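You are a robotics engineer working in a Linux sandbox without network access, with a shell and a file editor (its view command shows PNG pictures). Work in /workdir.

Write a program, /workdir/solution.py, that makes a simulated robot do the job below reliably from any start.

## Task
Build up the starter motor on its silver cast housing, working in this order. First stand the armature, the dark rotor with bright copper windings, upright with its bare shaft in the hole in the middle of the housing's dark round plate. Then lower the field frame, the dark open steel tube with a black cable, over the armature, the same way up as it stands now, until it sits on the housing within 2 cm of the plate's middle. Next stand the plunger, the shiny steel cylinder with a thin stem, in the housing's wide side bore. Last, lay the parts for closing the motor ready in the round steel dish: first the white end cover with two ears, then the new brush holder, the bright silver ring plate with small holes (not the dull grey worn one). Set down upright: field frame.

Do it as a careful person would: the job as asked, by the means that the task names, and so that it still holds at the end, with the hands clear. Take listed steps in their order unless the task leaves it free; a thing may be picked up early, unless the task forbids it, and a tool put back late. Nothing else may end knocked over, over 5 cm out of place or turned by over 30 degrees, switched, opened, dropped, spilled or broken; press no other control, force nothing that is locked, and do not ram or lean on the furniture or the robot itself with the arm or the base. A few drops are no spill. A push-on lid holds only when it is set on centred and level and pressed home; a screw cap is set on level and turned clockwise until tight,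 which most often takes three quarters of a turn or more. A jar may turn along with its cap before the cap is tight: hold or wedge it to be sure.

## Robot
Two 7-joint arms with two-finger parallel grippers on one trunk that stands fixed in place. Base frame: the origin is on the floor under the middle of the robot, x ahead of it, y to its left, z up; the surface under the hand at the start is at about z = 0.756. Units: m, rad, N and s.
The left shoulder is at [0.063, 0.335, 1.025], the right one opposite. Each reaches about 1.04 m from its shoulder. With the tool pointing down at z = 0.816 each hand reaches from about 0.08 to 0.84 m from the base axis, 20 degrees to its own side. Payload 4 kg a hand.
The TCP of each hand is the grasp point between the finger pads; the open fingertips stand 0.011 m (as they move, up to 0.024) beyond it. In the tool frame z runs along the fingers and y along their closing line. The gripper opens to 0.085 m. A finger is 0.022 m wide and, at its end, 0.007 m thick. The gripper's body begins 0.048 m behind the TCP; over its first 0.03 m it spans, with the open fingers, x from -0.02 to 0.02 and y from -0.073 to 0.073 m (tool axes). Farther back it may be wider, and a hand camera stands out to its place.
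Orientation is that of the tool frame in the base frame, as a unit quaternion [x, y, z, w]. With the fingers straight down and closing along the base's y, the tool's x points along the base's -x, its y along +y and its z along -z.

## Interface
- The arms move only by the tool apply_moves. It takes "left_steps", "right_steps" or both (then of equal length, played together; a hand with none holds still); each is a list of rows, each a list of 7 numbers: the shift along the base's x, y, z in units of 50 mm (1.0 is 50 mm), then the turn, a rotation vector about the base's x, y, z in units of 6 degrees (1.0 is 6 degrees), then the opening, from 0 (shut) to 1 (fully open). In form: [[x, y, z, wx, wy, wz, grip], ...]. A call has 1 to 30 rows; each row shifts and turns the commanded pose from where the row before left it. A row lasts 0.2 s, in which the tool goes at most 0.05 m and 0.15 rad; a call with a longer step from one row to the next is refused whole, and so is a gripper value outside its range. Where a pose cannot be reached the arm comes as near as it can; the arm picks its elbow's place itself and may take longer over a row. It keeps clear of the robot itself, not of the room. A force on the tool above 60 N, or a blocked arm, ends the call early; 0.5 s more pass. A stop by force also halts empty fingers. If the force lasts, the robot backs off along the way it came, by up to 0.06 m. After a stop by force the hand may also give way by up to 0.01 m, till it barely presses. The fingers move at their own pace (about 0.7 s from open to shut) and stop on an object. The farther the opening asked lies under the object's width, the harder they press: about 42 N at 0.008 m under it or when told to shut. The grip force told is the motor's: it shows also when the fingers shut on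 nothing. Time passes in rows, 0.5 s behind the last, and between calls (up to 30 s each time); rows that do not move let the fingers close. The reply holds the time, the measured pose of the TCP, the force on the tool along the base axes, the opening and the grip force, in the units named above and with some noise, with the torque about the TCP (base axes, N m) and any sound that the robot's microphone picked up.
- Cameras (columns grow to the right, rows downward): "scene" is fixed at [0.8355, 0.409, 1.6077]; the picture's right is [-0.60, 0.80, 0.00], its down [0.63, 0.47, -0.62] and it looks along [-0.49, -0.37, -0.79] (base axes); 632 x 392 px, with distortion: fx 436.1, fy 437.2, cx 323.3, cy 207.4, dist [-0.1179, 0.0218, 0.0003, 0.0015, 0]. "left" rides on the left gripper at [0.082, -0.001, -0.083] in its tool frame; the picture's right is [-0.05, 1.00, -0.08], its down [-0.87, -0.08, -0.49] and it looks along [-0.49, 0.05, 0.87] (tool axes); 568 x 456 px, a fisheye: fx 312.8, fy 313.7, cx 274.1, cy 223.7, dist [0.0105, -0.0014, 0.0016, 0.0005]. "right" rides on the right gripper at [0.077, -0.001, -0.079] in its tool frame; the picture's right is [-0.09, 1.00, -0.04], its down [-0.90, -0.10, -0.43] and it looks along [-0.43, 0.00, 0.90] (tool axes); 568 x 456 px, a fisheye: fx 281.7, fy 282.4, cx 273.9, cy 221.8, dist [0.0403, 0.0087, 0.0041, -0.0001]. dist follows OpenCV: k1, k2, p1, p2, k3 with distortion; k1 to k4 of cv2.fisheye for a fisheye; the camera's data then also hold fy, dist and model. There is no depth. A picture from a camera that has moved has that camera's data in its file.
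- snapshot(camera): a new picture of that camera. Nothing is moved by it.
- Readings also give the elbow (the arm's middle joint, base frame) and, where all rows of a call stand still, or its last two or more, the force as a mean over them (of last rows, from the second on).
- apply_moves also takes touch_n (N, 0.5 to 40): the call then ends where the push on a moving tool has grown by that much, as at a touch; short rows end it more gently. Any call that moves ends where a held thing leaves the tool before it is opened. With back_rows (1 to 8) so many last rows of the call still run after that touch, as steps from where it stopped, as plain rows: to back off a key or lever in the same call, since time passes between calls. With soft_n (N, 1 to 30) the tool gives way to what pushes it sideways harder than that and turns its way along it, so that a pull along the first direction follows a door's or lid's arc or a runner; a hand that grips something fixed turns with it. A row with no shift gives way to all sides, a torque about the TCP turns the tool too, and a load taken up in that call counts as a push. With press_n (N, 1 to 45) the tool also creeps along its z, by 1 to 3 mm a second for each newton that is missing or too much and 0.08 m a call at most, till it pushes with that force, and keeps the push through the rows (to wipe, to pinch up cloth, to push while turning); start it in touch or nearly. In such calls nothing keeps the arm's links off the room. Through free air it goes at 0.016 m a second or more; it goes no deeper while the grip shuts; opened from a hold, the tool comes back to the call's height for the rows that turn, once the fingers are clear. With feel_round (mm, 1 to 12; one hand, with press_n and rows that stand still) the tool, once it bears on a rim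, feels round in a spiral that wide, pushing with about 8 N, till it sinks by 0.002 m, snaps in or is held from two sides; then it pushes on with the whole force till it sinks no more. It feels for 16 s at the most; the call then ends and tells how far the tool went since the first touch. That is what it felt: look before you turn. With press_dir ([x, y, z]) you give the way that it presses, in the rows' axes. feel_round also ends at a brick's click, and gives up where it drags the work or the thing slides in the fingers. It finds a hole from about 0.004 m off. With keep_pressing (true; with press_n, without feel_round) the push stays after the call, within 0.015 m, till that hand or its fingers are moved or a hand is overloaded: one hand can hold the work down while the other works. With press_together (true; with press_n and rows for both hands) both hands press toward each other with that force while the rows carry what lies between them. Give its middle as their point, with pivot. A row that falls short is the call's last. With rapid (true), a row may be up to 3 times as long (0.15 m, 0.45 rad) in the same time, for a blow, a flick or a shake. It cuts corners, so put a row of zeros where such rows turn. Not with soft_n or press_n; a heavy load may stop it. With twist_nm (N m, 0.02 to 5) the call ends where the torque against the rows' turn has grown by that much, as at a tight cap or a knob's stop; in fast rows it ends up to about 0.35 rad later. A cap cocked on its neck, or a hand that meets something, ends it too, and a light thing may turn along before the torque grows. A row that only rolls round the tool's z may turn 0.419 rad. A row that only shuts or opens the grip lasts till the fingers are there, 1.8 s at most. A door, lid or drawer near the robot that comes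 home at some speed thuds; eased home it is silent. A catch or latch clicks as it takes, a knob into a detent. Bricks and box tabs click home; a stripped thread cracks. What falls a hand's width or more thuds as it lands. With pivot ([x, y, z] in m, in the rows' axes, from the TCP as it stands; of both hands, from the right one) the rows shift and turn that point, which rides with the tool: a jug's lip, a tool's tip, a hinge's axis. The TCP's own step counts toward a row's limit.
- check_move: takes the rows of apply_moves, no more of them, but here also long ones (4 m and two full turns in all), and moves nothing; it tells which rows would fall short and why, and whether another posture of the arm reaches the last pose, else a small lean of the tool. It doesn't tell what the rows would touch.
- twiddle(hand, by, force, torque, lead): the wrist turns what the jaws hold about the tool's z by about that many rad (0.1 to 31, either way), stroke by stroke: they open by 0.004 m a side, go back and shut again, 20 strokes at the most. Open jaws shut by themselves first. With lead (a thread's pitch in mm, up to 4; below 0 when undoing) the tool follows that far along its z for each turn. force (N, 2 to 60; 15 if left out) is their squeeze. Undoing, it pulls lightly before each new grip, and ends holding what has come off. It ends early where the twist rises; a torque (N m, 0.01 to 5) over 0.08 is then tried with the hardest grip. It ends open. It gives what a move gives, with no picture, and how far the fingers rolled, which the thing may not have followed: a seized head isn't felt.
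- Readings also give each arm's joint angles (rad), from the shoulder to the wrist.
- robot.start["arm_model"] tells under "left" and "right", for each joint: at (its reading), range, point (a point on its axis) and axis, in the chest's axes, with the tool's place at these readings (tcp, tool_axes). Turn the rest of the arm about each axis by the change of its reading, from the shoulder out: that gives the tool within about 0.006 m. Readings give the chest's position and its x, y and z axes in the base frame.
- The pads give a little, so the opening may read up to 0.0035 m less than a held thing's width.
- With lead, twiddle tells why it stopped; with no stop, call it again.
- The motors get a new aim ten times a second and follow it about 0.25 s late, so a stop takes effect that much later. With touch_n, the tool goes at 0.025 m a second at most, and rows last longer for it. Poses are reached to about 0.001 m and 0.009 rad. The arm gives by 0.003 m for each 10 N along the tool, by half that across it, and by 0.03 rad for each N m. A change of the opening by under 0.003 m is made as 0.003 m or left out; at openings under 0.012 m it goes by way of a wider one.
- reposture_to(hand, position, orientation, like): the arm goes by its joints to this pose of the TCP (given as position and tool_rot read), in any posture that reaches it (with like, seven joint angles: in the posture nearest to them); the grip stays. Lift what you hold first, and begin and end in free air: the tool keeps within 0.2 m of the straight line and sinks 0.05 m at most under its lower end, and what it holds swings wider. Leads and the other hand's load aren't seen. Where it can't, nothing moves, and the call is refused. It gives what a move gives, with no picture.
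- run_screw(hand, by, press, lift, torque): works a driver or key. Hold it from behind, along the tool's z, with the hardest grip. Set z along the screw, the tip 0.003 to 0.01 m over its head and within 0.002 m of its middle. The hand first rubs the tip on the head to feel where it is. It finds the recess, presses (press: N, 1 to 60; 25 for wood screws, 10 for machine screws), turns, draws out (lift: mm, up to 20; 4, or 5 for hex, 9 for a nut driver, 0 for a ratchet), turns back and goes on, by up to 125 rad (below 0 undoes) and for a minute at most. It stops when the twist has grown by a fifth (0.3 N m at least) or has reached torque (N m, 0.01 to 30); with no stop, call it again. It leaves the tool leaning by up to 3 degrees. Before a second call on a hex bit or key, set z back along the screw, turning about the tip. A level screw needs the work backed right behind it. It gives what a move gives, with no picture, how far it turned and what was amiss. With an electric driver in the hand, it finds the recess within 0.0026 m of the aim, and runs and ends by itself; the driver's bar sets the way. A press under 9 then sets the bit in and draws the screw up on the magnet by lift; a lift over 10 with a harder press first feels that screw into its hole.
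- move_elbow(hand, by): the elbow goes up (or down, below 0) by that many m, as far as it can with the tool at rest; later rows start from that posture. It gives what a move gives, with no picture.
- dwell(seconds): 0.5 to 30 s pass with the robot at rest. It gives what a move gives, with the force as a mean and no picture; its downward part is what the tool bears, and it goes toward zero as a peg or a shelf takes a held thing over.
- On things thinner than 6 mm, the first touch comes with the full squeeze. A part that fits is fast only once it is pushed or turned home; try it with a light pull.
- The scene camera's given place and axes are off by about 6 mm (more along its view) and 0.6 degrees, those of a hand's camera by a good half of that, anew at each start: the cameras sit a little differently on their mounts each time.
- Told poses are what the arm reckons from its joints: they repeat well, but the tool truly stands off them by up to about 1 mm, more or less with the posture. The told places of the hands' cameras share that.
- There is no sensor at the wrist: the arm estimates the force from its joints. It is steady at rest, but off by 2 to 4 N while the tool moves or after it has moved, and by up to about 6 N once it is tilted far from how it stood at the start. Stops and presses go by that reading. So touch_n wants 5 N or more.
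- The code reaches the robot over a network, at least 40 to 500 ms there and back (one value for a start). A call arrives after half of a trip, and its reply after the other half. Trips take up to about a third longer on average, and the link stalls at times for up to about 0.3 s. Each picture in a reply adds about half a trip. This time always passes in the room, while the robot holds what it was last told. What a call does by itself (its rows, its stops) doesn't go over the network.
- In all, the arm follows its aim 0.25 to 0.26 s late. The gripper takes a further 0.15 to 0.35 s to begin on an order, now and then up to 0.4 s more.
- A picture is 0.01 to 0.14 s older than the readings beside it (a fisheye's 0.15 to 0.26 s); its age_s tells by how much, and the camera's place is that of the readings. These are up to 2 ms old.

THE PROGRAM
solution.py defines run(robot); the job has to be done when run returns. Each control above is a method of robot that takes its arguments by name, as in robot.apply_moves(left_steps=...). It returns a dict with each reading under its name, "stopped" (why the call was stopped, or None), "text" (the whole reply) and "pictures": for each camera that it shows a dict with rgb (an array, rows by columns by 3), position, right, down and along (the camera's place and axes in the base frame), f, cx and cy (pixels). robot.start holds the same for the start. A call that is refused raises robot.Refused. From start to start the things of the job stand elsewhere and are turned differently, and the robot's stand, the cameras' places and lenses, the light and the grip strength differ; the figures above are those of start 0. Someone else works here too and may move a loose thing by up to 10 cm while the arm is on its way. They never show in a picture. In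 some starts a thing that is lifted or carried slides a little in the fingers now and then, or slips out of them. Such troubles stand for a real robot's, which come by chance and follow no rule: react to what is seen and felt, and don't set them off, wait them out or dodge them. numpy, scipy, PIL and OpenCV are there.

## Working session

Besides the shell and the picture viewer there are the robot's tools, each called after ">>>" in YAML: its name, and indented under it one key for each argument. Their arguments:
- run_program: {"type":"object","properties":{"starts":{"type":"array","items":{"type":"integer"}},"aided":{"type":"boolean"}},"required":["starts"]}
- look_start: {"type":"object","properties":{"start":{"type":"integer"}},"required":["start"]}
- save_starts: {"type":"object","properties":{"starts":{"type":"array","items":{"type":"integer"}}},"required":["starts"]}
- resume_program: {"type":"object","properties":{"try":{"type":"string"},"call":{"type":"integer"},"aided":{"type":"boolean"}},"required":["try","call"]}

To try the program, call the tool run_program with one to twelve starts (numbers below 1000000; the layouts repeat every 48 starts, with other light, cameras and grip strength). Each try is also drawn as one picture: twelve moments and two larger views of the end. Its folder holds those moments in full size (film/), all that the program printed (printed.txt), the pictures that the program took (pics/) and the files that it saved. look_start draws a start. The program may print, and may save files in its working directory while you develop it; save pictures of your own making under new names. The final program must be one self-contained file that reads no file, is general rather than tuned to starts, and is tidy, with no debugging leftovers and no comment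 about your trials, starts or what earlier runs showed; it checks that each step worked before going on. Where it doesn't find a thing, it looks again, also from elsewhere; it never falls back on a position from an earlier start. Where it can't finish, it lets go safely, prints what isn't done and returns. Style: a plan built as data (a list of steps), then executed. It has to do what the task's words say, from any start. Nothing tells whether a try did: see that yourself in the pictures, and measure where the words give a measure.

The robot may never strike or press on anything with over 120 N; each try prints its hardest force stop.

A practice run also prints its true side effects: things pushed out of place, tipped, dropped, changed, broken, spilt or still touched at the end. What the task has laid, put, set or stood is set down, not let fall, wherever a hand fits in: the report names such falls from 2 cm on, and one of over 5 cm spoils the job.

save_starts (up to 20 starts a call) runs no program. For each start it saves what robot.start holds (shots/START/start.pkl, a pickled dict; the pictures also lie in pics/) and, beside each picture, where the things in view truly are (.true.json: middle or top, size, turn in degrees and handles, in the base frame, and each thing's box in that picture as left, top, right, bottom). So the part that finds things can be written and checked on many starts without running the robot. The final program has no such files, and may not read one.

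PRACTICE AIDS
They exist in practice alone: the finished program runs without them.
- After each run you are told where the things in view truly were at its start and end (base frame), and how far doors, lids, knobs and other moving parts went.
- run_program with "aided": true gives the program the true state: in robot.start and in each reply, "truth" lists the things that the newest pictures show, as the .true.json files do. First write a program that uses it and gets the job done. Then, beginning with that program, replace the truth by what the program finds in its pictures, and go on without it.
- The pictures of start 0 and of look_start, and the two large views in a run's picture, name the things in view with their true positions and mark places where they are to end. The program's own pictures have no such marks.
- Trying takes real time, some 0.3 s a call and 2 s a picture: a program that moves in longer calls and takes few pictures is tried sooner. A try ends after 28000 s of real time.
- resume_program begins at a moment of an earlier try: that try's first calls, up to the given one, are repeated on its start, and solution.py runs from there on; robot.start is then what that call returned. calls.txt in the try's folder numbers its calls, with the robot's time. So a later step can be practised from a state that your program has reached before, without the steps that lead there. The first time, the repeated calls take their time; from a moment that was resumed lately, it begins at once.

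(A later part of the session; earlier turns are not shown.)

View /workdir/runs/009_start0/film.png

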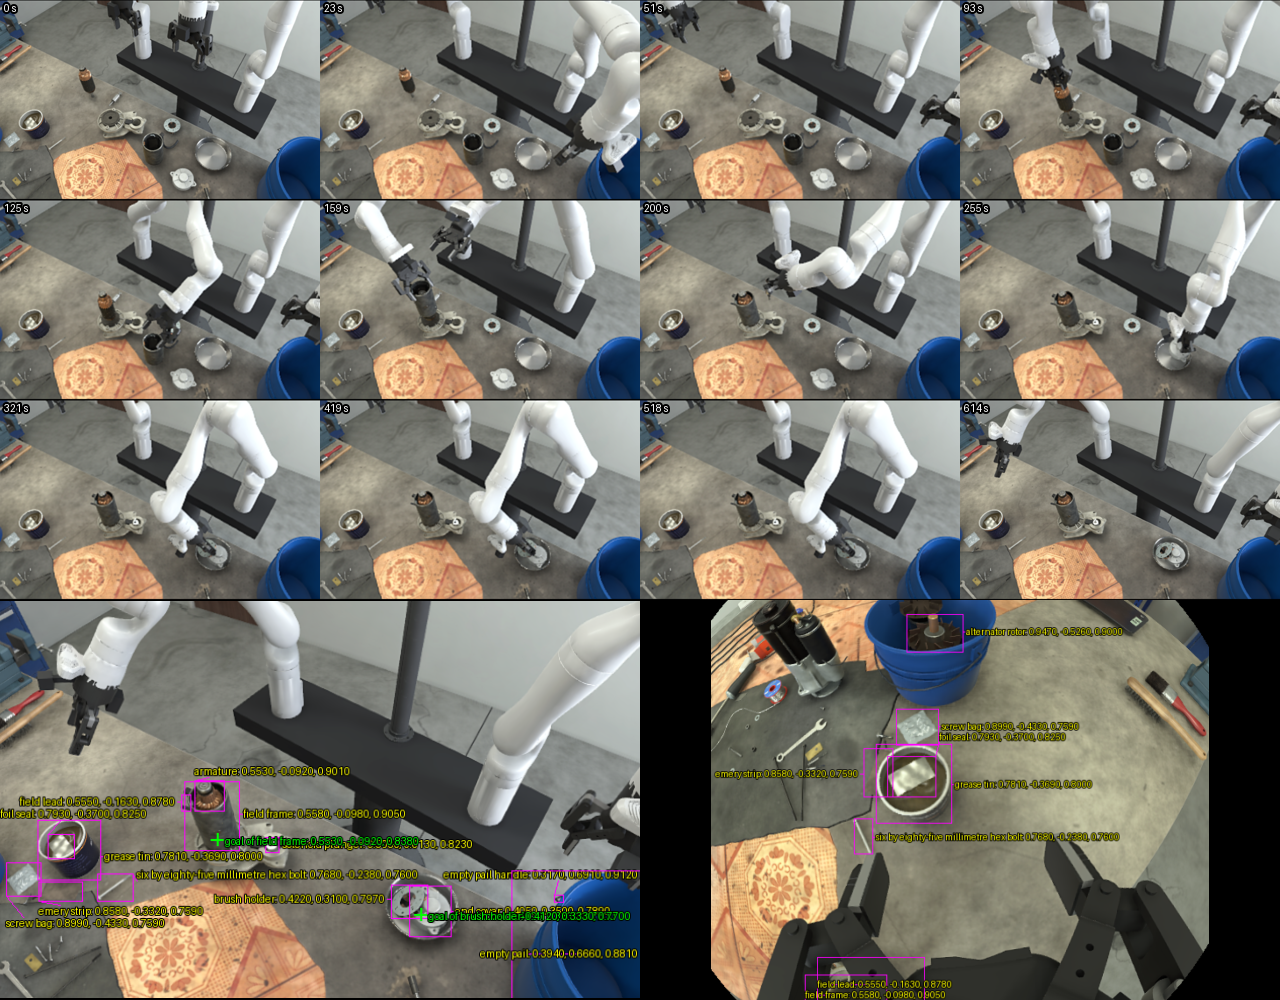

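```bash
cd /workdir/runs; awk '$1>274 && $1<303' 009_start0/log.txt | cut -c1-210; echo ...; awk '$1>505' 009_start0/log.txt | grep -v look | cut -c1-200 | head -40
```

```text
 274.5        l 17   [388.7 121.9 844.2] z[ -0.4  -0.  -57.3] x-30 F [-1.2  1.5 -0.2] w85.3 e4  
 274.5    look 34 left
 274.5    confirm brush holder [0.95] [-1.  -0.3  0. ]
 274.5       TRUTH brush holder [0.388, 0.121, 0.765] -43.0 0 [0.756, 0.775]
 276.2        l 5   [387.3 121.4 828. ] z[  0.1   0.3 -57.3] x-30 F [-1.7  1.2  0.8] w85.3 e3  
 279.4        l 13 T [387.6 121.3 777.8] z[ -0.1  -0.2 -57.3] x-30 F [-1.1  1.2  1.8] w85.3 e4  
 280.6        l 3   [387.4 121.2 779.6] z[  0.1  -0.1 -57.3] x-30 F [-1.2  1.1  1. ] w85.3 e3  
 282.0        l 4   [387.4 121.2 779.6] z[  0.1  -0.1 -57.3] x-30 F [-1.   0.8  1.1] w81.3 e3  
 283.8        l 4   [387.4 121.2 779.9] z[  0.1  -0.1 -57.3] x-30 F [-1.5  1.2  3.7] w75.1 e3  
 287.7        l 16   [427.6 305.2 869.1] z[-14.8  25.4 -49.2] x-11 F [-1.2  0.3 -0.6] w75.1 e0 foot [421.4 315.7 849. ] z[ 14.9 -25.5  49.1] x17 
 287.7    look 35 left
 287.7    confirm dish [0.76] [-0.3  0.  -0. ]
 287.7       TRUTH steel parts dish [0.407, 0.342, 0.777] -43.0 0 [0.756, 0.798]
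 287.7    hold [-0.1 -0.1 23.5] z[  0.1   0.1 -57.3] x-30 -> [ 3.5 -0.1 19.6] z[ -1.9   0.1 -57.3] x-30 [0.51, 0.3, 0.3, 0.3, 0.3, 0.27]
 287.7       TRUTH brush holder [0.425, 0.311, 0.856] -25.0 31 [0.822, 0.891]
 289.6        l 5   [424.7 308.1 854.8] z[-16.4  26.1 -48.3] x-9 F [-1.4  1.3  1. ] w75.1 e1 foot [422.3 316.6 836.9] z[ 14.6 -25.9  49. ] x17 
 292.2        l 14 T [424.2 308.2 825.6] z[-16.4  26.1 -48.3] x-9 F [-1.4  1.2  0.3] w75.1 e1 foot [421.8 316.7 807.7] z[ 14.6 -25.9  49. ] x17 touch
 293.8        l 5   [424.2 308.4 829.3] z[-16.4  26.  -48.4] x-9 F [-1.8  1.8 -2. ] w75.1 e1 foot [421.8 316.8 811.4] z[ 14.6 -25.8  49. ] x17 
 293.8    look 36 left
 293.8    confirm dish [0.77] [-0.7 -0.3  0. ]
 293.8       TRUTH steel parts dish [0.407, 0.342, 0.777] -43.0 0 [0.756, 0.798]
 293.8    hold [ 3.5 -0.1 19.6] z[ -1.9   0.1 -57.3] x-30 -> [ 4.1 -0.  19.1] z[ -2.6   0.1 -57.2] x-30 [0.57, 0.4, 0.4, 0.39, 0.39, 0.35]
 293.8       TRUTH brush holder [0.421, 0.315, 0.817] -24.0 33 [0.781, 0.852]
 295.3        l 3   [423.  308.8 829.8] z[-17.2  25.9 -48.1] x-9 F [-2.1  1.4 -1.6] w75.1 e1 foot [421.  316.9 812.2] z[ 14.9 -25.6  49.1] x17 
 296.4        l 7 T [423.  308.8 825.5] z[-17.2  25.8 -48.2] x-9 F [-1.1  2.6  1.5] w75.1 e1 foot [421.  316.8 807.8] z[ 14.8 -25.5  49.1] x17 touch
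 298.0        l 5   [422.5 308.5 829.6] z[-17.2  25.9 -48.1] x-9 F [-0.3  1.7 -1.1] w75.1 e1 foot [420.5 316.6 812. ] z[ 14.9 -25.6  49.1] x17 
 298.0    look 37 left
 298.0    confirm dish [0.69] [ 0.1 -0.  -0. ]
 298.0       TRUTH steel parts dish [0.407, 0.342, 0.777] -43.0 0 [0.756, 0.798]
 298.0    hold [ 4.1 -0.  19.1] z[ -2.6   0.1 -57.2] x-30 -> [ 4.7 -0.2 18.7] z[ -3.1   0.1 -57.2] x-30 [0.56, 0.38, 0.38, 0.35, 0.35, 0.32]
 298.0       TRUTH brush holder [0.419, 0.315, 0.817] -23.0 33 [0.781, 0.853]
 299.5        l 3   [423.  307.9 828.9] z[-17.7  25.6 -48.1] x-9 F [-0.3  1.3 -0.1] w75.1 e1 foot [421.5 315.7 811.4] z[ 14.8 -25.2  49.3] x17 
 300.7        l 7 T [423.2 308.1 825.5] z[-17.6  25.6 -48.1] x-9 F [-1.9  0.5 -0.1] w75.1 e1 foot [421.8 315.9 808. ] z[ 14.7 -25.2  49.3] x17 touch
 302.3        l 5   [423.1 308.2 829. ] z[-17.6  25.6 -48.1] x-9 F [-0.5  0.8 -1.5] w75.1 e1 foot [421.7 316.  811.5] z[ 14.7 -25.2  49.3] x17 
 302.3    look 38 left
 302.3    confirm dish [0.72] [ 0.1 -0.1 -0. ]
 302.3       TRUTH steel parts dish [0.407, 0.342, 0.777] -44.0 0 [0.756, 0.798]
 302.3    hold [ 4.7 -0.2 18.7] z[ -3.1   0.1 -57.2] x-30 -> [ 5.2 -0.1 18.1] z[ -3.5   0.1 -57.2] x-30 [0.55, 0.37, 0.37, 0.37, 0.37, 0.32]
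 302.3       TRUTH brush holder [0.419, 0.314, 0.816] -23.0 33 [0.781, 0.852]
...
        housing [552.9 -91.6 756.4] z[-0.  -0.  57.3] x-0 
        side bore [498.6  10.1 756.4] z[-0.   0.  57.3] x0 
        field frame [553.2 146.6 756.4] z[-0.  -0.  57.3] x177 
        armature [ 484.7 -311.2  756.4] z[-0.  -0.  57.3] x0 
        end cover [562.9 299.8 756.4] z[-0.   0.  57.3] x99 
        brush holder [388.4 121.5 756.4] z[ 0.  -0.  57.3] x0 
        dish [408.3 341.  756.4] z[ 0.  -0.  57.3] x0 
        plunger [ 481.4 -192.8  767.7] z[-56.7  -8.   -0. ] x8
 505.8        l 8 T [425.6 303.6 825.5] z[-18.   25.9 -47.8] x-9 F [-0.8  1.6  0. ] w75.1 e1 foot [424.5 311.2 808.3] z[ 14.8 -25.6  49.1] x17 touch
 507.4        l 5   [425.6 303.9 829.3] z[-18.   25.9 -47.8] x-9 F [-0.3  1.1 -1.1] w75.1 e1 foot [424.5 311.5 812.1] z[ 14.8 -25.6  49.1] x17 
 507.4    confirm dish [0.76] [ 0.1 -0.1  0. ]
 507.4       TRUTH steel parts dish [0.41, 0.338, 0.777] -47.0 0 [0.756, 0.798]
 507.4    hold [ 5.  -0.1 18.1] z[ -3.4   0.2 -57.2] x-30 -> [ 5.  -0.1 18. ] z[ -3.6   0.2 -57.2] x-30 [0.56, 0.36, 0.36, 0.35, 0.35, 0.33]
 507.4       TRUTH brush holder [0.422, 0.31, 0.817] -23.0 33 [0.781, 0.853]
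 508.9        l 3   [427.  304.9 828.9] z[-18.   25.9 -47.8] x-9 F [-0.1  0.7 -0.7] w75.1 e1 foot [425.9 312.5 811.9] z[ 14.6 -25.6  49.1] x17 
 510.1        l 7 T [427.1 305.  825.3] z[-17.9  25.8 -47.9] x-9 F [-1.2  0.3  0.2] w75.1 e1 foot [426.  312.5 808.2] z[ 14.6 -25.5  49.2] x17 touch
 511.7        l 5   [427.3 304.3 829.8] z[-17.9  25.9 -47.9] x-9 F [-2.4  0.9 -2.6] w75.1 e1 foot [426.2 311.9 812.8] z[ 14.6 -25.6  49.2] x17 
 511.7    confirm dish [0.68] [ 0.3 -0.1 -0. ]
 511.7       TRUTH steel parts dish [0.41, 0.338, 0.777] -47.0 0 [0.756, 0.798]
 511.7    hold [ 5.  -0.1 18. ] z[ -3.6   0.2 -57.2] x-30 -> [ 5.2 -0.3 18.6] z[ -3.5   0.2 -57.2] x-30 [0.55, 0.41, 0.41, 0.36, 0.36, 0.34]
 511.7       TRUTH brush holder [0.423, 0.311, 0.817] -23.0 33 [0.781, 0.853]
 513.3        l 4   [424.  304.5 829.9] z[-17.9  25.9 -47.9] x-9 F [-1.1  1.3 -2.1] w75.1 e1 foot [423.  312.5 812.3] z[ 14.7 -25.6  49.1] x17 
 514.5        l 7 T [424.  304.8 825.8] z[-17.9  25.8 -47.9] x-9 F [-1.9  1.6  0.2] w75.1 e1 foot [423.  312.8 808.2] z[ 14.7 -25.5  49.2] x17 touch
 516.1        l 5   [423.6 304.5 829.1] z[-17.9  25.9 -47.9] x-9 F [-1.1  1.  -1.9] w75.1 e1 foot [422.6 312.5 811.5] z[ 14.7 -25.6  49.1] x17 
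 516.1    confirm dish [0.74] [ 0.2  0.1 -0. ]
 516.1       TRUTH steel parts dish [0.411, 0.338, 0.777] -47.0 0 [0.756, 0.798]
 516.1    hold [ 5.2 -0.3 18.6] z[ -3.5   0.2 -57.2] x-30 -> [ 5.2 -0.4 18.4] z[ -3.5   0.2 -57.2] x-30 [0.52, 0.36, 0.36, 0.34, 0.34, 0.29]
 516.1       TRUTH brush holder [0.42, 0.311, 0.817] -23.0 33 [0.781, 0.852]
 517.5        l 3   [425.9 306.6 829.5] z[-17.8  26.  -47.9] x-9 F [-1.5  0.6 -1.7] w75.1 e1 foot [425.  314.5 812.2] z[ 14.5 -25.6  49.2] x17 
 518.8        l 7 T [426.1 306.4 825.4] z[-17.7  25.9 -48. ] x-9 F [-0.9  0.5  0.1] w75.1 e1 foot [425.2 314.3 808. ] z[ 14.4 -25.5  49.2] x17 touch
 520.4        l 5   [425.8 306.6 829.9] z[-17.7  26.  -47.9] x-9 F [-0.9  1.3 -1.1] w75.1 e1 foot [424.9 314.5 812.5] z[ 14.4 -25.6  49.2] x17 
 520.4    confirm dish [0.7] [-0.4 -0.1 -0. ]
 520.4       TRUTH steel parts dish [0.411, 0.338, 0.777] -47.0 0 [0.756, 0.798]
 520.4    hold [ 5.2 -0.4 18.4] z[ -3.5   0.2 -57.2] x-30 -> [ 4.9 -0.2 18.2] z[ -3.5   0.2 -57.2] x-30 [0.53, 0.38, 0.38, 0.31, 0.31, 0.31]
 520.4       TRUTH brush holder [0.422, 0.313, 0.817] -24.0 33 [0.781, 0.853]
 522.0        l 4   [425.6 302.5 829. ] z[-18.2  25.6 -47.9] x-9 F [-1.5  0.9 -0.2] w75.1 e1 foot [424.3 310.2 811.8] z[ 15.  -25.2  49.2] x17 
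 523.4        l 7 T [425.8 302.8 824.3] z[-18.1  25.7 -47.9] x-9 F [-1.3  2.5  3.4] w75.1 e1 foot [424.5 310.5 807.1] z[ 14.9 -25.3  49.2] x17 touch
 525.2        l 4   [425.4 303.4 823.5] z[-18.2  25.7 -47.9] x-9 F [-2.3  1.9  1.1] w84.7 e1  
 527.6        l 9   [425.1 302.4 888.4] z[-18.1  25.7 -47.9] x-9 F [-1.4  1.7 -0.1] w85.3 e1  
 527.6 NOT SEATED brush holder [0.36, 0.29, 0.28, 0.23, 0.23, 0.21] False
```

View /workdir/runs/009_start3/film.png

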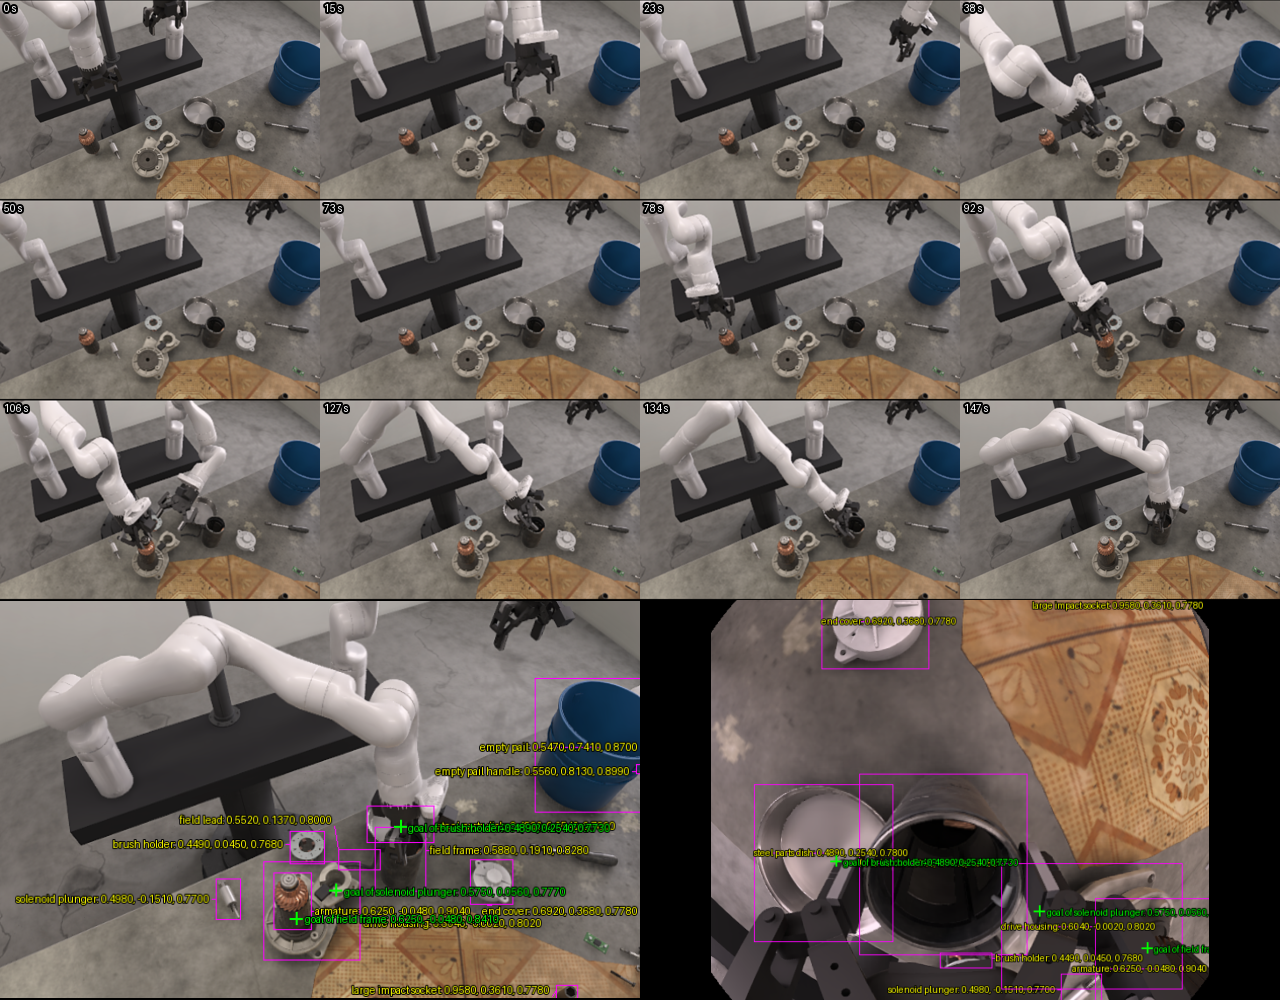

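```bash
cd /workdir/runs; awk '$1>108' 009_start3/log.txt | cut -c1-230 | head -40
```

```text
        housing [625.2 -47.3 758.6] z[-0.  -0.  57.3] x-0 
        side bore [575.3  56.9 758.6] z[-0.   0.  57.3] x0 
        field frame [621.1 238.3 758.6] z[-0.  -0.  57.3] x-108 
        armature [ 485.9 -227.5  758.6] z[-0.   0.  57.3] x0 
        end cover [692.7 369.7 758.6] z[-0.  -0.  57.3] x3 
        brush holder [449.2  45.5 758.6] z[ 0.  -0.  57.3] x0 
        dish [488.9 254.5 758.6] z[ 0.  -0.  57.3] x0 
        plunger [ 549.2 -145.6  769.9] z[-57.   -5.4  -0. ] x8
 108.7        r 4   [620.3 -49.1 999.6] z[ 19.8  11.2 -52.6] x30 F [-2.3  3.3  3.6] w59.2 e1  
 111.1        r 9   [ 620.   -49.4 1064.2] z[ 19.8  11.2 -52.6] x30 F [-1.2  1.   0.3] w59.2 e1  
 111.1    look 17 left
 111.1    look 18 right
 111.1 SEATED armature [0.7, 0.52, 0.45, 0.44, 0.4, 0.35] [-0.3  0.2 -1. ] z[ 0.3 -0.4 57.3] x45
 111.1       TRUTH armature [0.625, -0.048, 0.904] 56.0 0 [0.799, 1.01]
 111.1       TRUTH field frame seat [0.625, -0.048, 0.841] -87.0
 115.9        l 18   [ 392.1  533.8 1135.3] z[ -0.1   0.1 -57.3] x0 F [-1.7 -0.5 -0.7] w85.1 e6  
 120.1        r 18   [ 389.7 -535.5 1134.5] z[  0.3   0.2 -57.3] x-0 F [1.  1.7 1.2] w59.2 e2  
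 120.1 GRIP field frame right 115 -48 [620.6 237.9 874.1] z[ 31.6  28.5 -38.3] x42 0.4s
 126.6        r 24   [621.2 238.2 939.1] z[ 31.5  28.5 -38.4] x42 F [-3.7  3.7  2.1] w85.1 e1  
 126.6    look 19 right
 126.6    confirm field frame [0.63] [ 0.3 -0.6 -0. ]
 126.6       TRUTH field frame [0.621, 0.229, 0.826] -87.0 0 [0.759, 0.894]
 128.3        r 5   [620.8 237.8 922.9] z[ 31.7  28.2 -38.5] x42 F [-4.8  4.5  3.2] w85.1 e1  
 131.5        r 13 T [621.2 237.7 873.2] z[ 31.9  28.4 -38.2] x42 F [-1.1  3.3  4.3] w85.1 e1  
 132.7        r 3   [621.1 236.9 874.3] z[ 31.3  28.8 -38.3] x42 F [-2.5  2.8  2.1] w85.1 e1  
 134.0        r 4   [621.1 236.9 874.2] z[ 31.3  28.8 -38.3] x42 F [-2.4  2.8  2.2] w85.1 e1  
 135.8        r 4   [621.  236.8 874.2] z[ 31.3  28.9 -38.4] x42 F [-2.7  1.6  2.7] w76.8 e1  
 138.0        r 28   [615.8 229.  878.6] z[ 27.1  24.2 -44.3] x43 F [-2.6  3.1 -6.3] w76.8 e1 foot [604.4 216.9 764.2] z[ 5.8  6.4 56.6] x-108 stopped in row 8 (right hand): the arm was blocked; the commanded pose is now the measu
 138.0 TROUBLE stopped in row 8 (right hand): the arm was blocked; the commanded pose is now the measured one []
 140.2        r 28   [606.4 219.2 881.8] z[ 22.   18.5 -49.6] x43 F [-2.   3.5 -7.5] w76.8 e0 foot [582.7 193.7 771.5] z[11.9 13.  54.5] x-107 stopped in row 8 (right hand): the arm was blocked; the commanded pose is now the measu
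 140.2 TROUBLE stopped in row 8 (right hand): the arm was blocked; the commanded pose is now the measured one []
 142.4        r 27   [597.5 210.7 890.9] z[ 16.7  13.  -53.3] x43 F [ 0.2  3.  -6.7] w76.8 e0 foot [562.8 173.6 787.1] z[17.4 18.8 51.3] x-106 stopped in row 8 (right hand): the arm was blocked; the commanded pose is now the measu
 142.4 TROUBLE stopped in row 8 (right hand): the arm was blocked; the commanded pose is now the measured one []
 144.6        r 26   [589.8 202.3 892.2] z[ 10.9   7.5 -55.8] x43 F [ 1.   1.3 -8.1] w76.8 e1 foot [544.3 155.3 796.9] z[22.7 23.7 47. ] x-103 stopped in row 7 (right hand): the arm was blocked; the commanded pose is now the measu
 144.6 TROUBLE stopped in row 7 (right hand): the arm was blocked; the commanded pose is now the measured one []
 144.6    NOREACH right [624.2 -47.8 956.2] z[ 10.5  41.2 -38.4] x75 [14.9 45.1 28.1]
 144.6    NOROUTE right [ 624.4  -47.7 1148.2] z[ -0.5  42.6 -38.4] x90
 144.6    NOROUTE right [ 624.6  -47.6 1148.2] z[-11.5  41.  -38.4] x105
 144.6    NOROUTE right [ 623.9  -47.8 1148.2] z[ 20.8  37.1 -38.4] x60
 144.6    NOROUTE right [ 623.1  -47.1 1148.2] z[ 41.2 -10.5 -38.4] x-15
```

```bash
cd /workdir/runs; awk '$1>130 && $1<150' 009_start0/log.txt | grep ' [lr] ' | cut -c1-200; echo; grep -v '^ *[0-9.]* *[lr] ' 009_start16/log.txt | grep -v 'look\|TRUTH' | grep -v '^        ' | cut -c1-170 | head -70; cat 009_start3/calls.txt | sed -n 55,75p | cut -c1-200
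```

```text
 130.8        r 3   [551.6 146.5 872. ] z[ 40.4 -13.3 -38.4] x-18 F [ 2.3  1.  -0.3] w85.3 e4  
 132.2        r 4   [551.5 146.5 872.1] z[ 40.4 -13.3 -38.4] x-18 F [ 2.4  1.  -0.3] w85.3 e4  
 134.0        r 4   [551.4 146.9 872.1] z[ 40.4 -13.2 -38.4] x-18 F [ 2.2  2.  -0.2] w78.9 e4  
 142.9        r 38   [ 552.2  -92.8 1145.3] z[ -0.2  42.5 -38.4] x89 F [  0.4  -0.5 -15.6] w78.9 e9 foot [ 552.   -91.8 1029.6] z[ 0.2  0.  57.3] x-75 
 148.2        l 21   [ 434.2  -81.  1121.4] z[ 53.9  -0.1 -19.6] x0 F [-3.6  0.  -0.7] w85.3 e8  

  54.2 bundle 647 [-0.4  1.3 -5.   2.5  0.5  1.6] [ 0.7 -1.7  2.7 -1.2 -4.  -2.4]
  54.2 spot housing [ 571.9 -181.4  766.1] z[-0.   0.  57.3] x0 [0.76, 0.14, 0.13, 0.12] 0.8s
  54.2 spot side bore [541.2 -70.2 766.1] z[-0.   0.  57.3] x0 [0.83] 0.5s
  54.2 spot field frame [600.1  64.9 766.1] z[-0.   0.  57.3] x21 [0.76, 0.31, 0.29, 0.21, 0.21, 0.2] 2.0s
  54.2 spot armature [ 505.4 -579.5  766.1] z[ 0.  -0.  57.3] x0 [0.79, 0.33, 0.33, 0.3, 0.3, 0.26] 2.2s
  54.2 spot end cover [881.9 356.1 766.1] z[ 0.  -0.  57.3] x78 [0.85, 0.3, 0.25, 0.19] 0.8s
  54.2 spot brush holder [507.2  69.5 766.1] z[-0.  -0.  57.3] x-0 [0.98, 0.25, 0.11, 0.0] 0.6s
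  54.2 spot dish [521.  293.5 766.1] z[ 0.  -0.  57.3] x0 [0.85, 0.4, 0.36, 0.31] 0.8s
  54.2 spot plunger [ 480.  -264.5  777.4] z[-57.1   4.5  -0. ] x-13 [0.76, 0.61, 0.53, 0.51, 0.5, 0.47] 1.1s
  54.2 bench 0.765496720736146 
  72.8 GRIP armature right 185 0 [ 505.3 -579.7  965.4] z[ -0.    0.  -57.3] x-30 0.7s
  76.7    confirm armature [0.74] [ 0.4 -0.5 -0. ]
  98.0    confirm housing [0.78] [-0.2  0.3 -0. ]
  98.0    hold [ -0.5  -0.2 199.9] z[  0.1   0.1 -57.3] x-30 -> [  1.4  -0.8 200.9] z[ -0.7   0.2 -57.3] x-30 [0.78, 0.76, 0.57, 0.53, 0.46, 0.44]
 114.5 SEATED armature [0.65, 0.47, 0.44, 0.44, 0.36, 0.32] [-0.5  0.6 -1.4] z[ 0.1 -0.4 57.3] x45
 123.4 GRIP field frame left 115 -48 [599.5  64.8 881.1] z[ 42.3   4.5 -38.3] x6 0.5s
 128.3    confirm field frame [0.66] [-1.  -0.7  0. ]
 149.7    confirm housing [0.81] [-0.4 -1.2  0. ]
 149.7    hold [-84.6  -0.6  78.2] z[ 42.5   0.3 -38.5] x-22 -> [-87.1  -0.6  79.2] z[ 43.1   0.2 -37.8] x-23 [0.78, 0.77, 0.68, 0.49, 0.48, 0.45]
 167.6 TROUBLE the left arm fell short of its aim []
 180.2    confirm housing [0.82] [0.1 0.2 0. ]
 180.2    hold [-87.1  -0.6  79.2] z[ 43.1   0.2 -37.8] x-23 -> [-87.8  -0.5  79.4] z[ 43.2   0.2 -37.6] x-23 [0.69, 0.65, 0.65, 0.59, 0.57, 0.49]
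 205.8 SEATED field frame [0.63, 0.63, 0.63, 0.63, 0.63, 0.63] [ 0.4 -0.7  0.2] z[-0.6  0.  57.3] x-30
 215.5 GRIP plunger left 71 -55 [ 397.4 -257.9  793.6] z[ 32.8  -2.6 -46.9] x175 0.1s
 222.9    confirm plunger [0.64] [-1.6 -0.2  0. ]
 247.3    confirm side bore [0.84] [-0.3 -0.3 -0. ]
 247.3    hold [-57.8   0.4  61.7] z[ 46.8  -0.4 -33. ] x-0 -> [-58.6   0.5  61.2] z[ 47.4  -0.3 -32.2] x-0 [0.74, 0.72, 0.68, 0.62, 0.55, 0.51]
 258.2 SEATED plunger [0.72, 0.42, 0.4, 0.39, 0.39, 0.35] [-0.3  0.2 -2.1] z[-0.1 -0.1 57.3] x-0
 267.9 GRIP end cover left 33 -35 [870.5 358.7 815.7] z[ 32.1  -6.8 -46.9] x-12 0.1s
 273.8    confirm end cover [0.78] [-0.4 -0.7  0. ]
 291.2    confirm dish [0.66] [-0.2 -0.9 -0. ]
 291.2    hold [-19.1   0.2  47.5] z[ 33.2  -0.1 -46.7] x-90 -> [-19.4   0.4  47.9] z[ 33.1  -0.1 -46.8] x-90 [0.76, 0.76, 0.75, 0.62, 0.62, 0.42]
 301.9 SEATED end cover [0.79, 0.79, 0.79, 0.79, 0.79, 0.79] [ 0.   0.4 -1.3] z[-0.   0.1 57.3] x-165
 307.1 GRIP brush holder left 17 0 [507.1  69.5 788. ] z[  0.    0.  -57.3] x-30 0.8s
 312.9    confirm brush holder [0.9] [-0.8 -0.5 -0. ]
 326.6    confirm dish [0.82] [-1.1  0.4 -0. ]
 326.6    hold [-0.2 -0.5 23. ] z[ -0.2   0.2 -57.3] x-30 -> [ 1.1 -0.3 21.6] z[ -1.3   0.2 -57.3] x-30 [0.58, 0.43, 0.43, 0.35, 0.35, 0.27]
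 335.6 NOT SEATED brush holder [0.17, 0.17, 0.16, 0.15, 0.14, 0.14] False
 335.6 SEARCH brush holder
 347.6 spot brush holder False [0.41, 0.34, 0.29, 0.0] 0.2s
 361.2 spot brush holder False [0.41, 0.33, 0.3, 0.0] 0.3s
 370.9 spot brush holder False [0.42, 0.41, 0.3, 0.27] 0.5s
 385.6 spot brush holder [ 785.  -583.   765.5] z[ 0.   0.  57.3] x-0 [0.57, 0.37, 0.3, 0.25] 0.6s
 390.8 GRIP brush holder right 17 -25 [ 782.8 -582.4  787.5] z[ 23.4  -6.3 -51.9] x-15 0.1s
 395.1 TROUBLE the right arm fell short of its aim []
 395.1 NOT SEATED brush holder [0.0, 0.0, 0.0, 0.0, 0.0, 0.0] [ 251.4 -851.8  -36. ] z[ 0.   0.  57.3] x-0
 399.4 TROUBLE the right arm fell short of its aim []
 399.4 NOT SEATED brush holder [0.0, 0.0, 0.0, 0.0, 0.0, 0.0] [ 251.4 -851.8  -36. ] z[ 0.   0.  57.3] x-0
 399.4 GRIP brush holder right 17 -25 [ 782.8 -582.4  787.5] z[ 23.4  -6.3 -51.9] x-15 0.1s
 403.7 TROUBLE the right arm fell short of its aim []
 403.7 NOT SEATED brush holder [0.0, 0.0, 0.0, 0.0, 0.0, 0.0] [ 251.4 -851.8  -36. ] z[ 0.   0.  57.3] x-0
 408.0 TROUBLE the right arm fell short of its aim []
 408.0 NOT SEATED brush holder [0.0, 0.0, 0.0, 0.0, 0.0, 0.0] [ 251.4 -851.8  -36. ] z[ 0.   0.  57.3] x-0
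 408.0 GRIP brush holder right 17 -25 [ 782.8 -582.4  787.5] z[ 23.4  -6.3 -51.9] x-15 0.1s
 412.3 TROUBLE the right arm fell short of its aim []
 412.3 NOT SEATED brush holder [0.0, 0.0, 0.0, 0.0, 0.0, 0.0] [ 251.4 -851.8  -36. ] z[ 0.   0.  57.3] x-0
 412.3 TROUBLE it did not work in 6 attempts []
 412.3 Traceback (most recent call last):
  File "solution.py", line 1177, in run
    _run(robot)
    ~~~~^^^^^^^
  File "solution.py", line 1124, in run
    job.carry_out(step)
    ~~~~~~~~~~~~~^^^^^^
  File "solution.py", line 1117, in carry_out
    raise Trouble(f"it did not work in {ATTEMPTS} attempts")
<run_path>.Trouble: it did not work in 6 attempts

 412.3 END
55 108.7 s apply_moves
56 111.1 s apply_moves
57 111.1 s snapshot
58 111.2 s snapshot
59 111.5 s check_move
60 115.9 s apply_moves
61 116.0 s check_move
62 120.1 s apply_moves
63 120.6 s check_move
64 120.7 s check_move
65 126.6 s apply_moves
66 126.7 s snapshot
67 128.3 s apply_moves
68 131.5 s apply_moves
69 132.7 s apply_moves
70 134.0 s apply_moves
71 135.8 s apply_moves
72 136.0 s check_move
73 138.0 s apply_moves
74 138.2 s check_move
75 140.2 s apply_moves
```

View /workdir/runs/009_start16/film.png

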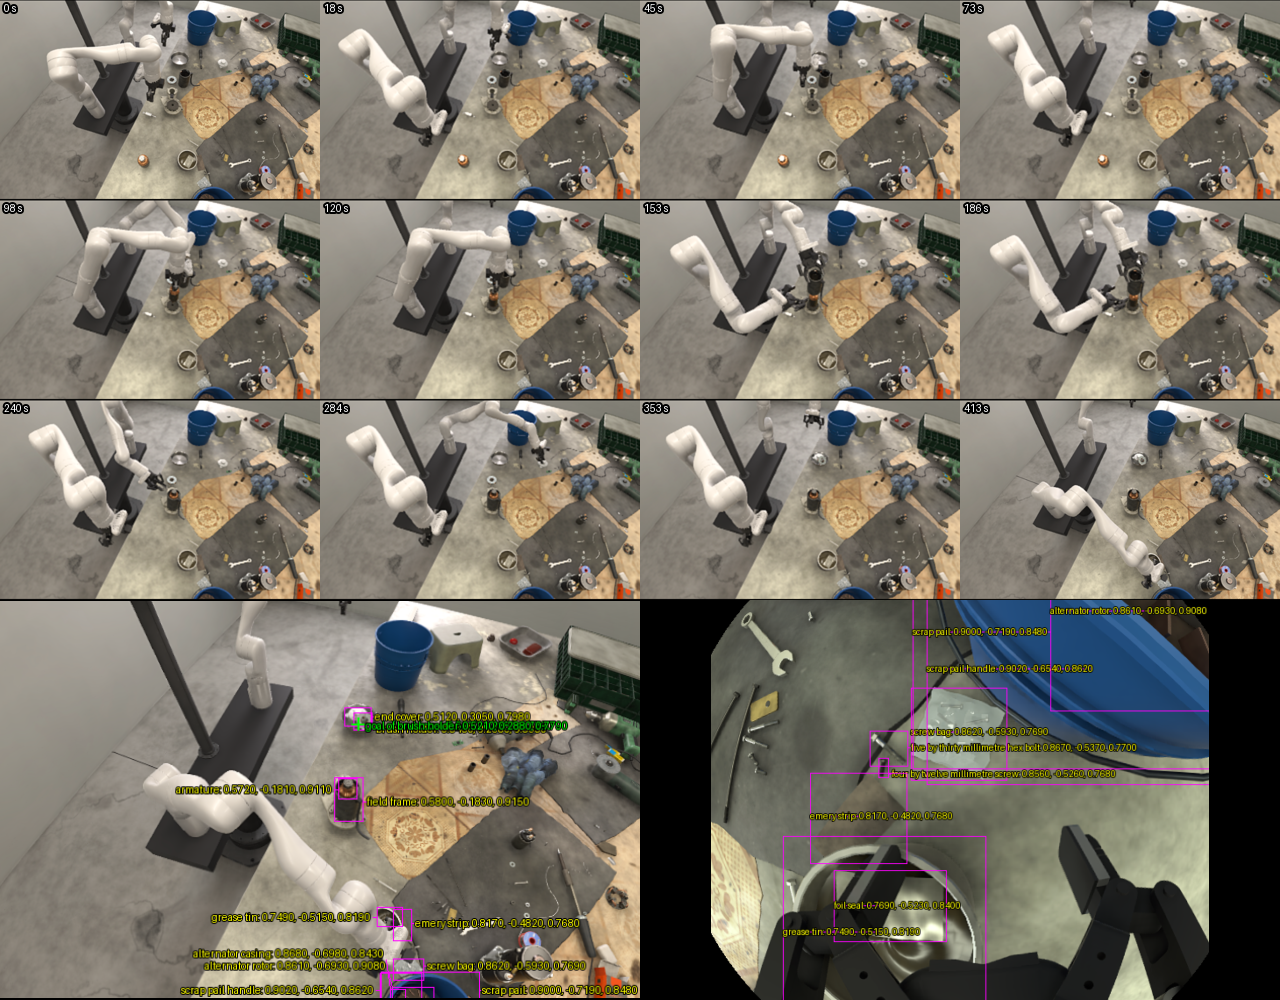

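```bash
cd /workdir/runs; awk '$1>136 && $1<205' 009_start16/log.txt | grep ' [lr] ' | cut -c1-190; echo;  awk '$1>324 && $1<336' 009_start16/log.txt | grep -v '^        \|look' | cut -c1-190
```

```text
 137.7        l 4   [598.   63.9 880.7] z[ 42.3   4.  -38.5] x6 F [ 0.3 -0.1  2.5] w78.8 e18  
 144.9        l 27   [ 571.4 -181.2 1153.9] z[ 29.8 -30.1 -38.6] x-45 F [ -1.1  -0.4 -17. ] w78.8 e1 foot [ 572.1 -181.5 1038.7] z[ 0.1 -0.2 57.3] x-30 
 149.7        r 17   [ 517.2 -288.3 1129.8] z[ 26.9  46.6 -19.7] x60 F [-1.   3.7 -1.8] w85.2 e1  
 151.9        l 5   [ 569.3 -180.8 1145.3] z[ 30.  -30.7 -38. ] x-45 F [ -0.6   0.1 -16.5] w78.8 e1 foot [ 570.6 -181.7 1027.5] z[ 0.2 -0.2 57.3] x-30 
 153.2        l 3   [ 570.2 -181.8 1145.6] z[ 30.  -30.7 -38. ] x-45 F [ -0.9  -0.2 -16.9] w78.8 e1 foot [ 571.5 -182.7 1027.8] z[ 0.2 -0.2 57.3] x-30 
 154.4        l 3   [ 570.3 -181.7 1145.6] z[ 30.  -30.7 -38. ] x-45 F [ -0.9  -0.1 -16.9] w78.8 e1 foot [ 571.6 -182.6 1027.8] z[ 0.2 -0.2 57.3] x-30 
 165.2        l 47 T [ 569.1 -180.5  968.8] z[ 30.2 -30.8 -37.7] x-45 F [ -0.4  -0.4 -10.9] w78.8 e0 foot [ 571.1 -181.7  851. ] z[-0.2 -0.1 57.3] x-30 touch
 167.6        l 5   [ 569.5 -180.8  965.5] z[ 30.1 -30.8 -37.8] x-45 F [  0.7  -1.4 -17.4] w78.8 e1 foot [ 571.2 -182.1  847.7] z[-0.  -0.  57.3] x-30 
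 171.7        r 17   [ 387.2 -534.2 1134.8] z[  0.2   0.1 -57.3] x-0 F [-1.1 -0.3  0.3] w85.2 e1  
 176.0        l 14   [ 570.8 -181.2 1157.8] z[ 30.1 -30.8 -37.8] x-45 F [  0.7  -1.1 -16.9] w78.8 e1 foot [ 572.4 -182.6 1040. ] z[ 0.  -0.  57.3] x-30 
 180.2        r 17   [ 517.1 -289.8 1131. ] z[ 27.   46.5 -19.7] x59 F [-1.5  4.2 -1.4] w85.2 e1  
 182.4        l 5   [ 569.6 -180.7 1145.8] z[ 30.1 -30.8 -37.8] x-45 F [ -1.2  -0.8 -16.1] w78.8 e1 foot [ 570.8 -181.9 1027.5] z[ 0.2 -0.1 57.3] x-30 
 183.7        l 3   [ 570.7 -181.6 1145.6] z[ 30.1 -30.8 -37.8] x-45 F [ -1.2  -1.1 -16.5] w78.8 e1 foot [ 571.9 -182.8 1027.3] z[ 0.2 -0.1 57.3] x-30 
 184.9        l 3   [ 570.  -180.7 1145.3] z[ 30.1 -30.8 -37.8] x-45 F [ -1.   -1.1 -16.7] w78.8 e1 foot [ 571.2 -181.9 1027. ] z[ 0.2 -0.1 57.3] x-30 
 186.1        l 3   [ 570.1 -180.7 1145.5] z[ 30.1 -30.8 -37.8] x-45 F [ -1.   -1.2 -16.7] w78.8 e1 foot [ 571.3 -181.9 1027.2] z[ 0.2 -0.1 57.3] x-30 
 187.3        l 3   [ 569.9 -181.9 1145.1] z[ 30.1 -30.8 -37.8] x-45 F [ -0.6  -0.4 -16.7] w78.8 e1 foot [ 571.1 -183.1 1026.8] z[ 0.2 -0.1 57.3] x-30 
 188.5        l 3   [ 570.4 -180.6 1145.7] z[ 30.1 -30.8 -37.8] x-45 F [ -0.2  -0.8 -16.7] w78.8 e1 foot [ 571.6 -181.8 1027.4] z[ 0.2 -0.1 57.3] x-30 
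 200.2        l 47 T [ 570.2 -181.3  964.7] z[ 30.4 -31.  -37.4] x-45 F [ -0.4  -2.2 -10. ] w78.8 e1 foot [ 572.4 -183.2  846.4] z[-0.3  0.2 57.3] x-30 touch
 203.4        l 4   [ 569.8 -180.3  958.6] z[ 30.5 -31.  -37.3] x-45 F [ 0.6 -1.8 -0.7] w85.2 e1  

 326.6        l 16   [540.6 257.8 878. ] z[-15.2  25.4 -49. ] x3 F [-2.4 -0.5 -2. ] w73.6 e12 foot [534.4 268.4 858.6] z[ 15.  -25.6  49. ] x30 
 326.6    confirm dish [0.82] [-1.1  0.4 -0. ]
 326.6       TRUTH steel parts dish [0.52, 0.294, 0.786] -118.0 0 [0.765, 0.807]
 326.6    hold [-0.2 -0.5 23. ] z[ -0.2   0.2 -57.3] x-30 -> [ 1.1 -0.3 21.6] z[ -1.3   0.2 -57.3] x-30 [0.58, 0.43, 0.43, 0.35, 0.35, 0.27]
 326.6       TRUTH brush holder [0.538, 0.264, 0.866] -158.0 31 [0.835, 0.896]
 328.5        l 5   [538.7 258.9 864.6] z[-15.7  25.2 -49. ] x4 F [-2.3 -0.2 -1.6] w73.6 e12 foot [533.9 268.8 846. ] z[ 14.4 -25.4  49.3] x30 
 331.4        l 14 T [539.3 256.3 832.5] z[-15.5  24.6 -49.4] x4 F [-1.1  2.3  1.1] w73.6 e12 foot [534.6 265.9 813.7] z[ 14.2 -24.8  49.7] x30 touch
 333.2        l 4   [539.2 256.6 831.9] z[-15.7  24.7 -49.3] x4 F [-1.6  2.4  0.3] w85.2 e12  
 335.6        l 9   [539.8 255.8 897.2] z[-15.5  24.6 -49.4] x4 F [-3.3  0.  -0.8] w84.8 e11  
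 335.6 NOT SEATED brush holder [0.17, 0.17, 0.16, 0.15, 0.14, 0.14] False
 335.6       TRUTH brush holder [0.543, 0.268, 0.805] -160.0 36 [0.766, 0.844]
 335.6       TRUTH steel parts dish [0.521, 0.288, 0.786] -117.0 0 [0.765, 0.807]
 335.6 SEARCH brush holder
```

```bash
cd /workdir/runs; grep -v '^ *[0-9.]* *[lr] ' 009_start21/log.txt | grep -v 'look\|TRUTH' | grep -v '^        ' | cut -c1-170 | head -50; awk '$1>262 && $1<300' 009_start21/log.txt | grep -v '^        \|look' | cut -c1-190
```

```text
  54.8 bundle 512 [-0.5  1.3  5.8 -6.   2.7  0.1] [ 3.9  2.1 -3.4 -8.2  3.5  1.8]
  54.8 spot housing [ 599.5 -220.5  761.5] z[ 0.   0.  57.3] x0 [0.77, 0.23, 0.2, 0.19] 0.8s
  54.8 spot side bore [ 568.9 -109.4  761.5] z[ 0.   0.  57.3] x0 [0.81] 0.5s
  54.8 spot field frame [647.7  90.6 761.5] z[-0.   0.  57.3] x150 [0.75, 0.36, 0.32, 0.32, 0.31, 0.31] 2.0s
  54.8 spot armature [ 409.6 -451.1  761.5] z[ 0.  -0.  57.3] x-0 [0.82, 0.3, 0.28, 0.27, 0.27, 0.25] 2.2s
  54.8 spot end cover [718.2 186.8 761.5] z[-0.   0.  57.3] x81 [0.83, 0.3, 0.25, 0.23] 0.8s
  54.8 spot brush holder [538.5  43.3 761.5] z[ 0.   0.  57.3] x0 [0.98, 0.26, 0.25, 0.0] 0.6s
  54.8 spot dish [576.5 316.2 761.5] z[-0.   0.  57.3] x-0 [0.77, 0.48, 0.47, 0.39] 0.8s
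  54.8 spot plunger [ 507.3 -303.7  772.8] z[-57.1   4.7  -0. ] x-17 [0.76, 0.58, 0.53, 0.52, 0.41, 0.41] 1.2s
  54.8 bench 0.7609019688813647 
  73.7 GRIP armature right 185 0 [ 409.6 -451.1  960.8] z[ -0.    0.  -57.3] x-15 0.8s
  77.6    confirm armature [0.75] [-0.  -0.4  0. ]
  98.6    confirm housing [0.81] [ 0.2 -0.2 -0. ]
  98.6    hold [ -0.6  -0.5 200.7] z[  0.1   0.1 -57.3] x-15 -> [  0.   -0.9 200.7] z[ -0.1   0.3 -57.3] x-15 [0.75, 0.59, 0.53, 0.52, 0.5, 0.42]
 113.7 SEATED armature [0.65, 0.53, 0.44, 0.42, 0.41, 0.34] [-0.1  0.3 -0.6] z[-0.  -0.2 57.3] x30
 122.7 GRIP field frame right 115 -48 [647.7  90.1 876.5] z[  0.   42.6 -38.3] x90 0.3s
 129.2    confirm field frame [0.67] [ 0.5 -0.8  0. ]
 154.3    confirm housing [0.63] [0.8 1.8 0. ]
 154.3    hold [-85.7   0.2  79. ] z[ 42.6  -0.1 -38.4] x-69 -> [-67.    0.4 109.2] z[ 29.8  -0.  -48.9] x-64 [0.81, 0.67, 0.62, 0.42, 0.42, 0.42]
 158.5    confirm housing [0.73] [-0.5  0.2  0. ]
 158.5    hold [-67.    0.4 109.2] z[ 29.8  -0.  -48.9] x-64 -> [-68.4   0.2 111. ] z[ 30.2  -0.  -48.7] x-64 [0.89, 0.88, 0.88, 0.87, 0.87, 0.82]
 176.1    confirm housing [0.8] [0.8 0.1 0. ]
 176.1    hold [-68.4   0.2 111. ] z[ 30.2  -0.  -48.7] x-64 -> [-73.2   0.4 118.8] z[ 30.8   0.  -48.3] x-64 [0.8, 0.77, 0.73, 0.73, 0.73, 0.73]
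 189.2 SEATED field frame [0.65, 0.65, 0.65, 0.65, 0.65, 0.65] [0.6 0.5 0.3] z[ 0.6  0.6 57.3] x15
 198.3 GRIP plunger left 71 -55 [ 424.7 -297.3  789. ] z[ 32.8  -2.6 -46.9] x176 0.1s
 205.7    confirm plunger [0.57] [-1.7  1.   0. ]
 229.5    confirm side bore [0.71] [-0.4 -0.7 -0. ]
 229.5    hold [-57.8  -0.3  62.3] z[ 46.9   0.1 -32.9] x-0 -> [-58.9   0.1  64.5] z[ 46.5   0.1 -33.4] x-0 [0.61, 0.59, 0.59, 0.56, 0.55, 0.54]
 246.8 SEATED plunger [0.57, 0.5, 0.41, 0.41, 0.37, 0.37] [-0.1 -0.  -1.9] z[ 6.9  4.1 56.7] x-15
 256.2 GRIP end cover left 32 0 [718.3 186.8 810.4] z[  0.   -0.  -57.3] x-9 0.2s
 261.7    confirm end cover [0.84] [ 0.2 -0.3 -0. ]
 275.5 TROUBLE the end cover has slipped from the fingers []
 280.0 NOT SEATED end cover [0.16, 0.16, 0.16, 0.16, 0.16, 0.16] False
 280.0 SEARCH end cover
 292.9 spot end cover [590.9 307.2 760.9] z[-0.   0.  57.3] x45 [0.59, 0.37, 0.29, 0.21] 0.2s
 296.8 GRIP end cover left 32 0 [590.9 307.2 810.4] z[  0.   -0.  -57.3] x45 0.3s
 302.0 TROUBLE the end cover is not where it was [0.22]
 302.0 NOT SEATED end cover [0.13, 0.13, 0.13, 0.13, 0.13, 0.13] False
 302.0 SEARCH end cover
 314.2 spot end cover False [0.54, 0.4, 0.38, 0.33] 0.2s
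 322.1 spot end cover False [0.44, 0.4, 0.38, 0.24] 0.4s
 336.2 spot end cover False [0.46, 0.41, 0.4, 0.25] 0.6s
 349.2 spot end cover False [0.47, 0.45, 0.38, 0.0] 0.6s
 363.6 spot end cover False [0.45, 0.43, 0.31, 0.25] 0.9s
 381.3 spot end cover False [0.45, 0.42, 0.31, 0.2] 1.0s
 395.1 spot end cover False [0.46, 0.4, 0.32, 0.17] 1.2s
 395.1 TROUBLE the end cover is nowhere to be seen []
 395.1 NOT SEATED end cover [0.0, 0.0, 0.0, 0.0, 0.0, 0.0] False
 395.1 SEARCH end cover
 412.9 spot end cover False [0.52, 0.37, 0.32, 0.31] 0.2s
 263.6        l 5   [718.2 186.8 858.8] z[ -0.   -0.2 -57.3] x-9 F [-0.2 -0.4  1.1] w63.9 e10  
 266.9        l 13 T [718.4 186.7 811.2] z[ -0.   -0.2 -57.3] x-9 F [-0.2  1.4 -0.1] w63.9 e11  
 268.2        l 3   [719.2 187.  810.4] z[  0.    0.3 -57.3] x-9 F [-0.1  1.6  0.2] w63.9 e11  
 270.0        l 4   [719.2 187.  810.4] z[  0.    0.3 -57.3] x-9 F [-0.2  1.6  0.3] w42.0 e11  
 271.8        l 4   [719.2 187.  810.5] z[  0.1   0.3 -57.3] x-9 F [0.1 1.7 0.3] w36.0 e11  
 275.5 TROUBLE the end cover has slipped from the fingers []
 277.5        l 4   [572.  328.  885.5] z[  0.3   0.2 -57.3] x-44 F [ 0.3 -1.2  0.1] w64.8 e14  
 280.0        l 9   [572.  327.6 950.6] z[  0.3   0.2 -57.3] x-44 F [ 0.9  0.1 -1.5] w64.8 e13  
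 280.0 NOT SEATED end cover [0.16, 0.16, 0.16, 0.16, 0.16, 0.16] False
 280.0       TRUTH end cover [0.588, 0.308, 0.794] -125.0 0 [0.775, 0.813]
 280.0       TRUTH steel parts dish [0.577, 0.316, 0.782] -159.0 0 [0.761, 0.803]
 280.0 SEARCH end cover
 284.9        l 16   [ 510.7  279.3 1064.1] z[ 32.1  18.5 -43.7] x30 F [-0.5  1.4 -0.7] w85.2 e29  
 289.0        l 15   [ 498.2  356.7 1063.6] z[ 32.  -17.9 -44. ] x-30 F [ 1.9 -0.9 -0.5] w85.2 e1  
 292.9        l 14   [ 511.2  278.8 1064. ] z[ 32.1  18.1 -43.9] x30 F [-1.4  1.4 -0.2] w85.2 e31  
 292.9 spot end cover [590.9 307.2 760.9] z[-0.   0.  57.3] x45 [0.59, 0.37, 0.29, 0.21] 0.2s
 292.9       TRUTH end cover [0.588, 0.308, 0.794] -125.0 0 [0.775, 0.813]
 296.8        l 12   [ 393.1  534.4 1134.4] z[  0.1  -0.2 -57.3] x0 F [ 0.3 -1.3 -0.8] w85.2 e11  
 296.8 GRIP end cover left 32 0 [590.9 307.2 810.4] z[  0.   -0.  -57.3] x45 0.3s
```

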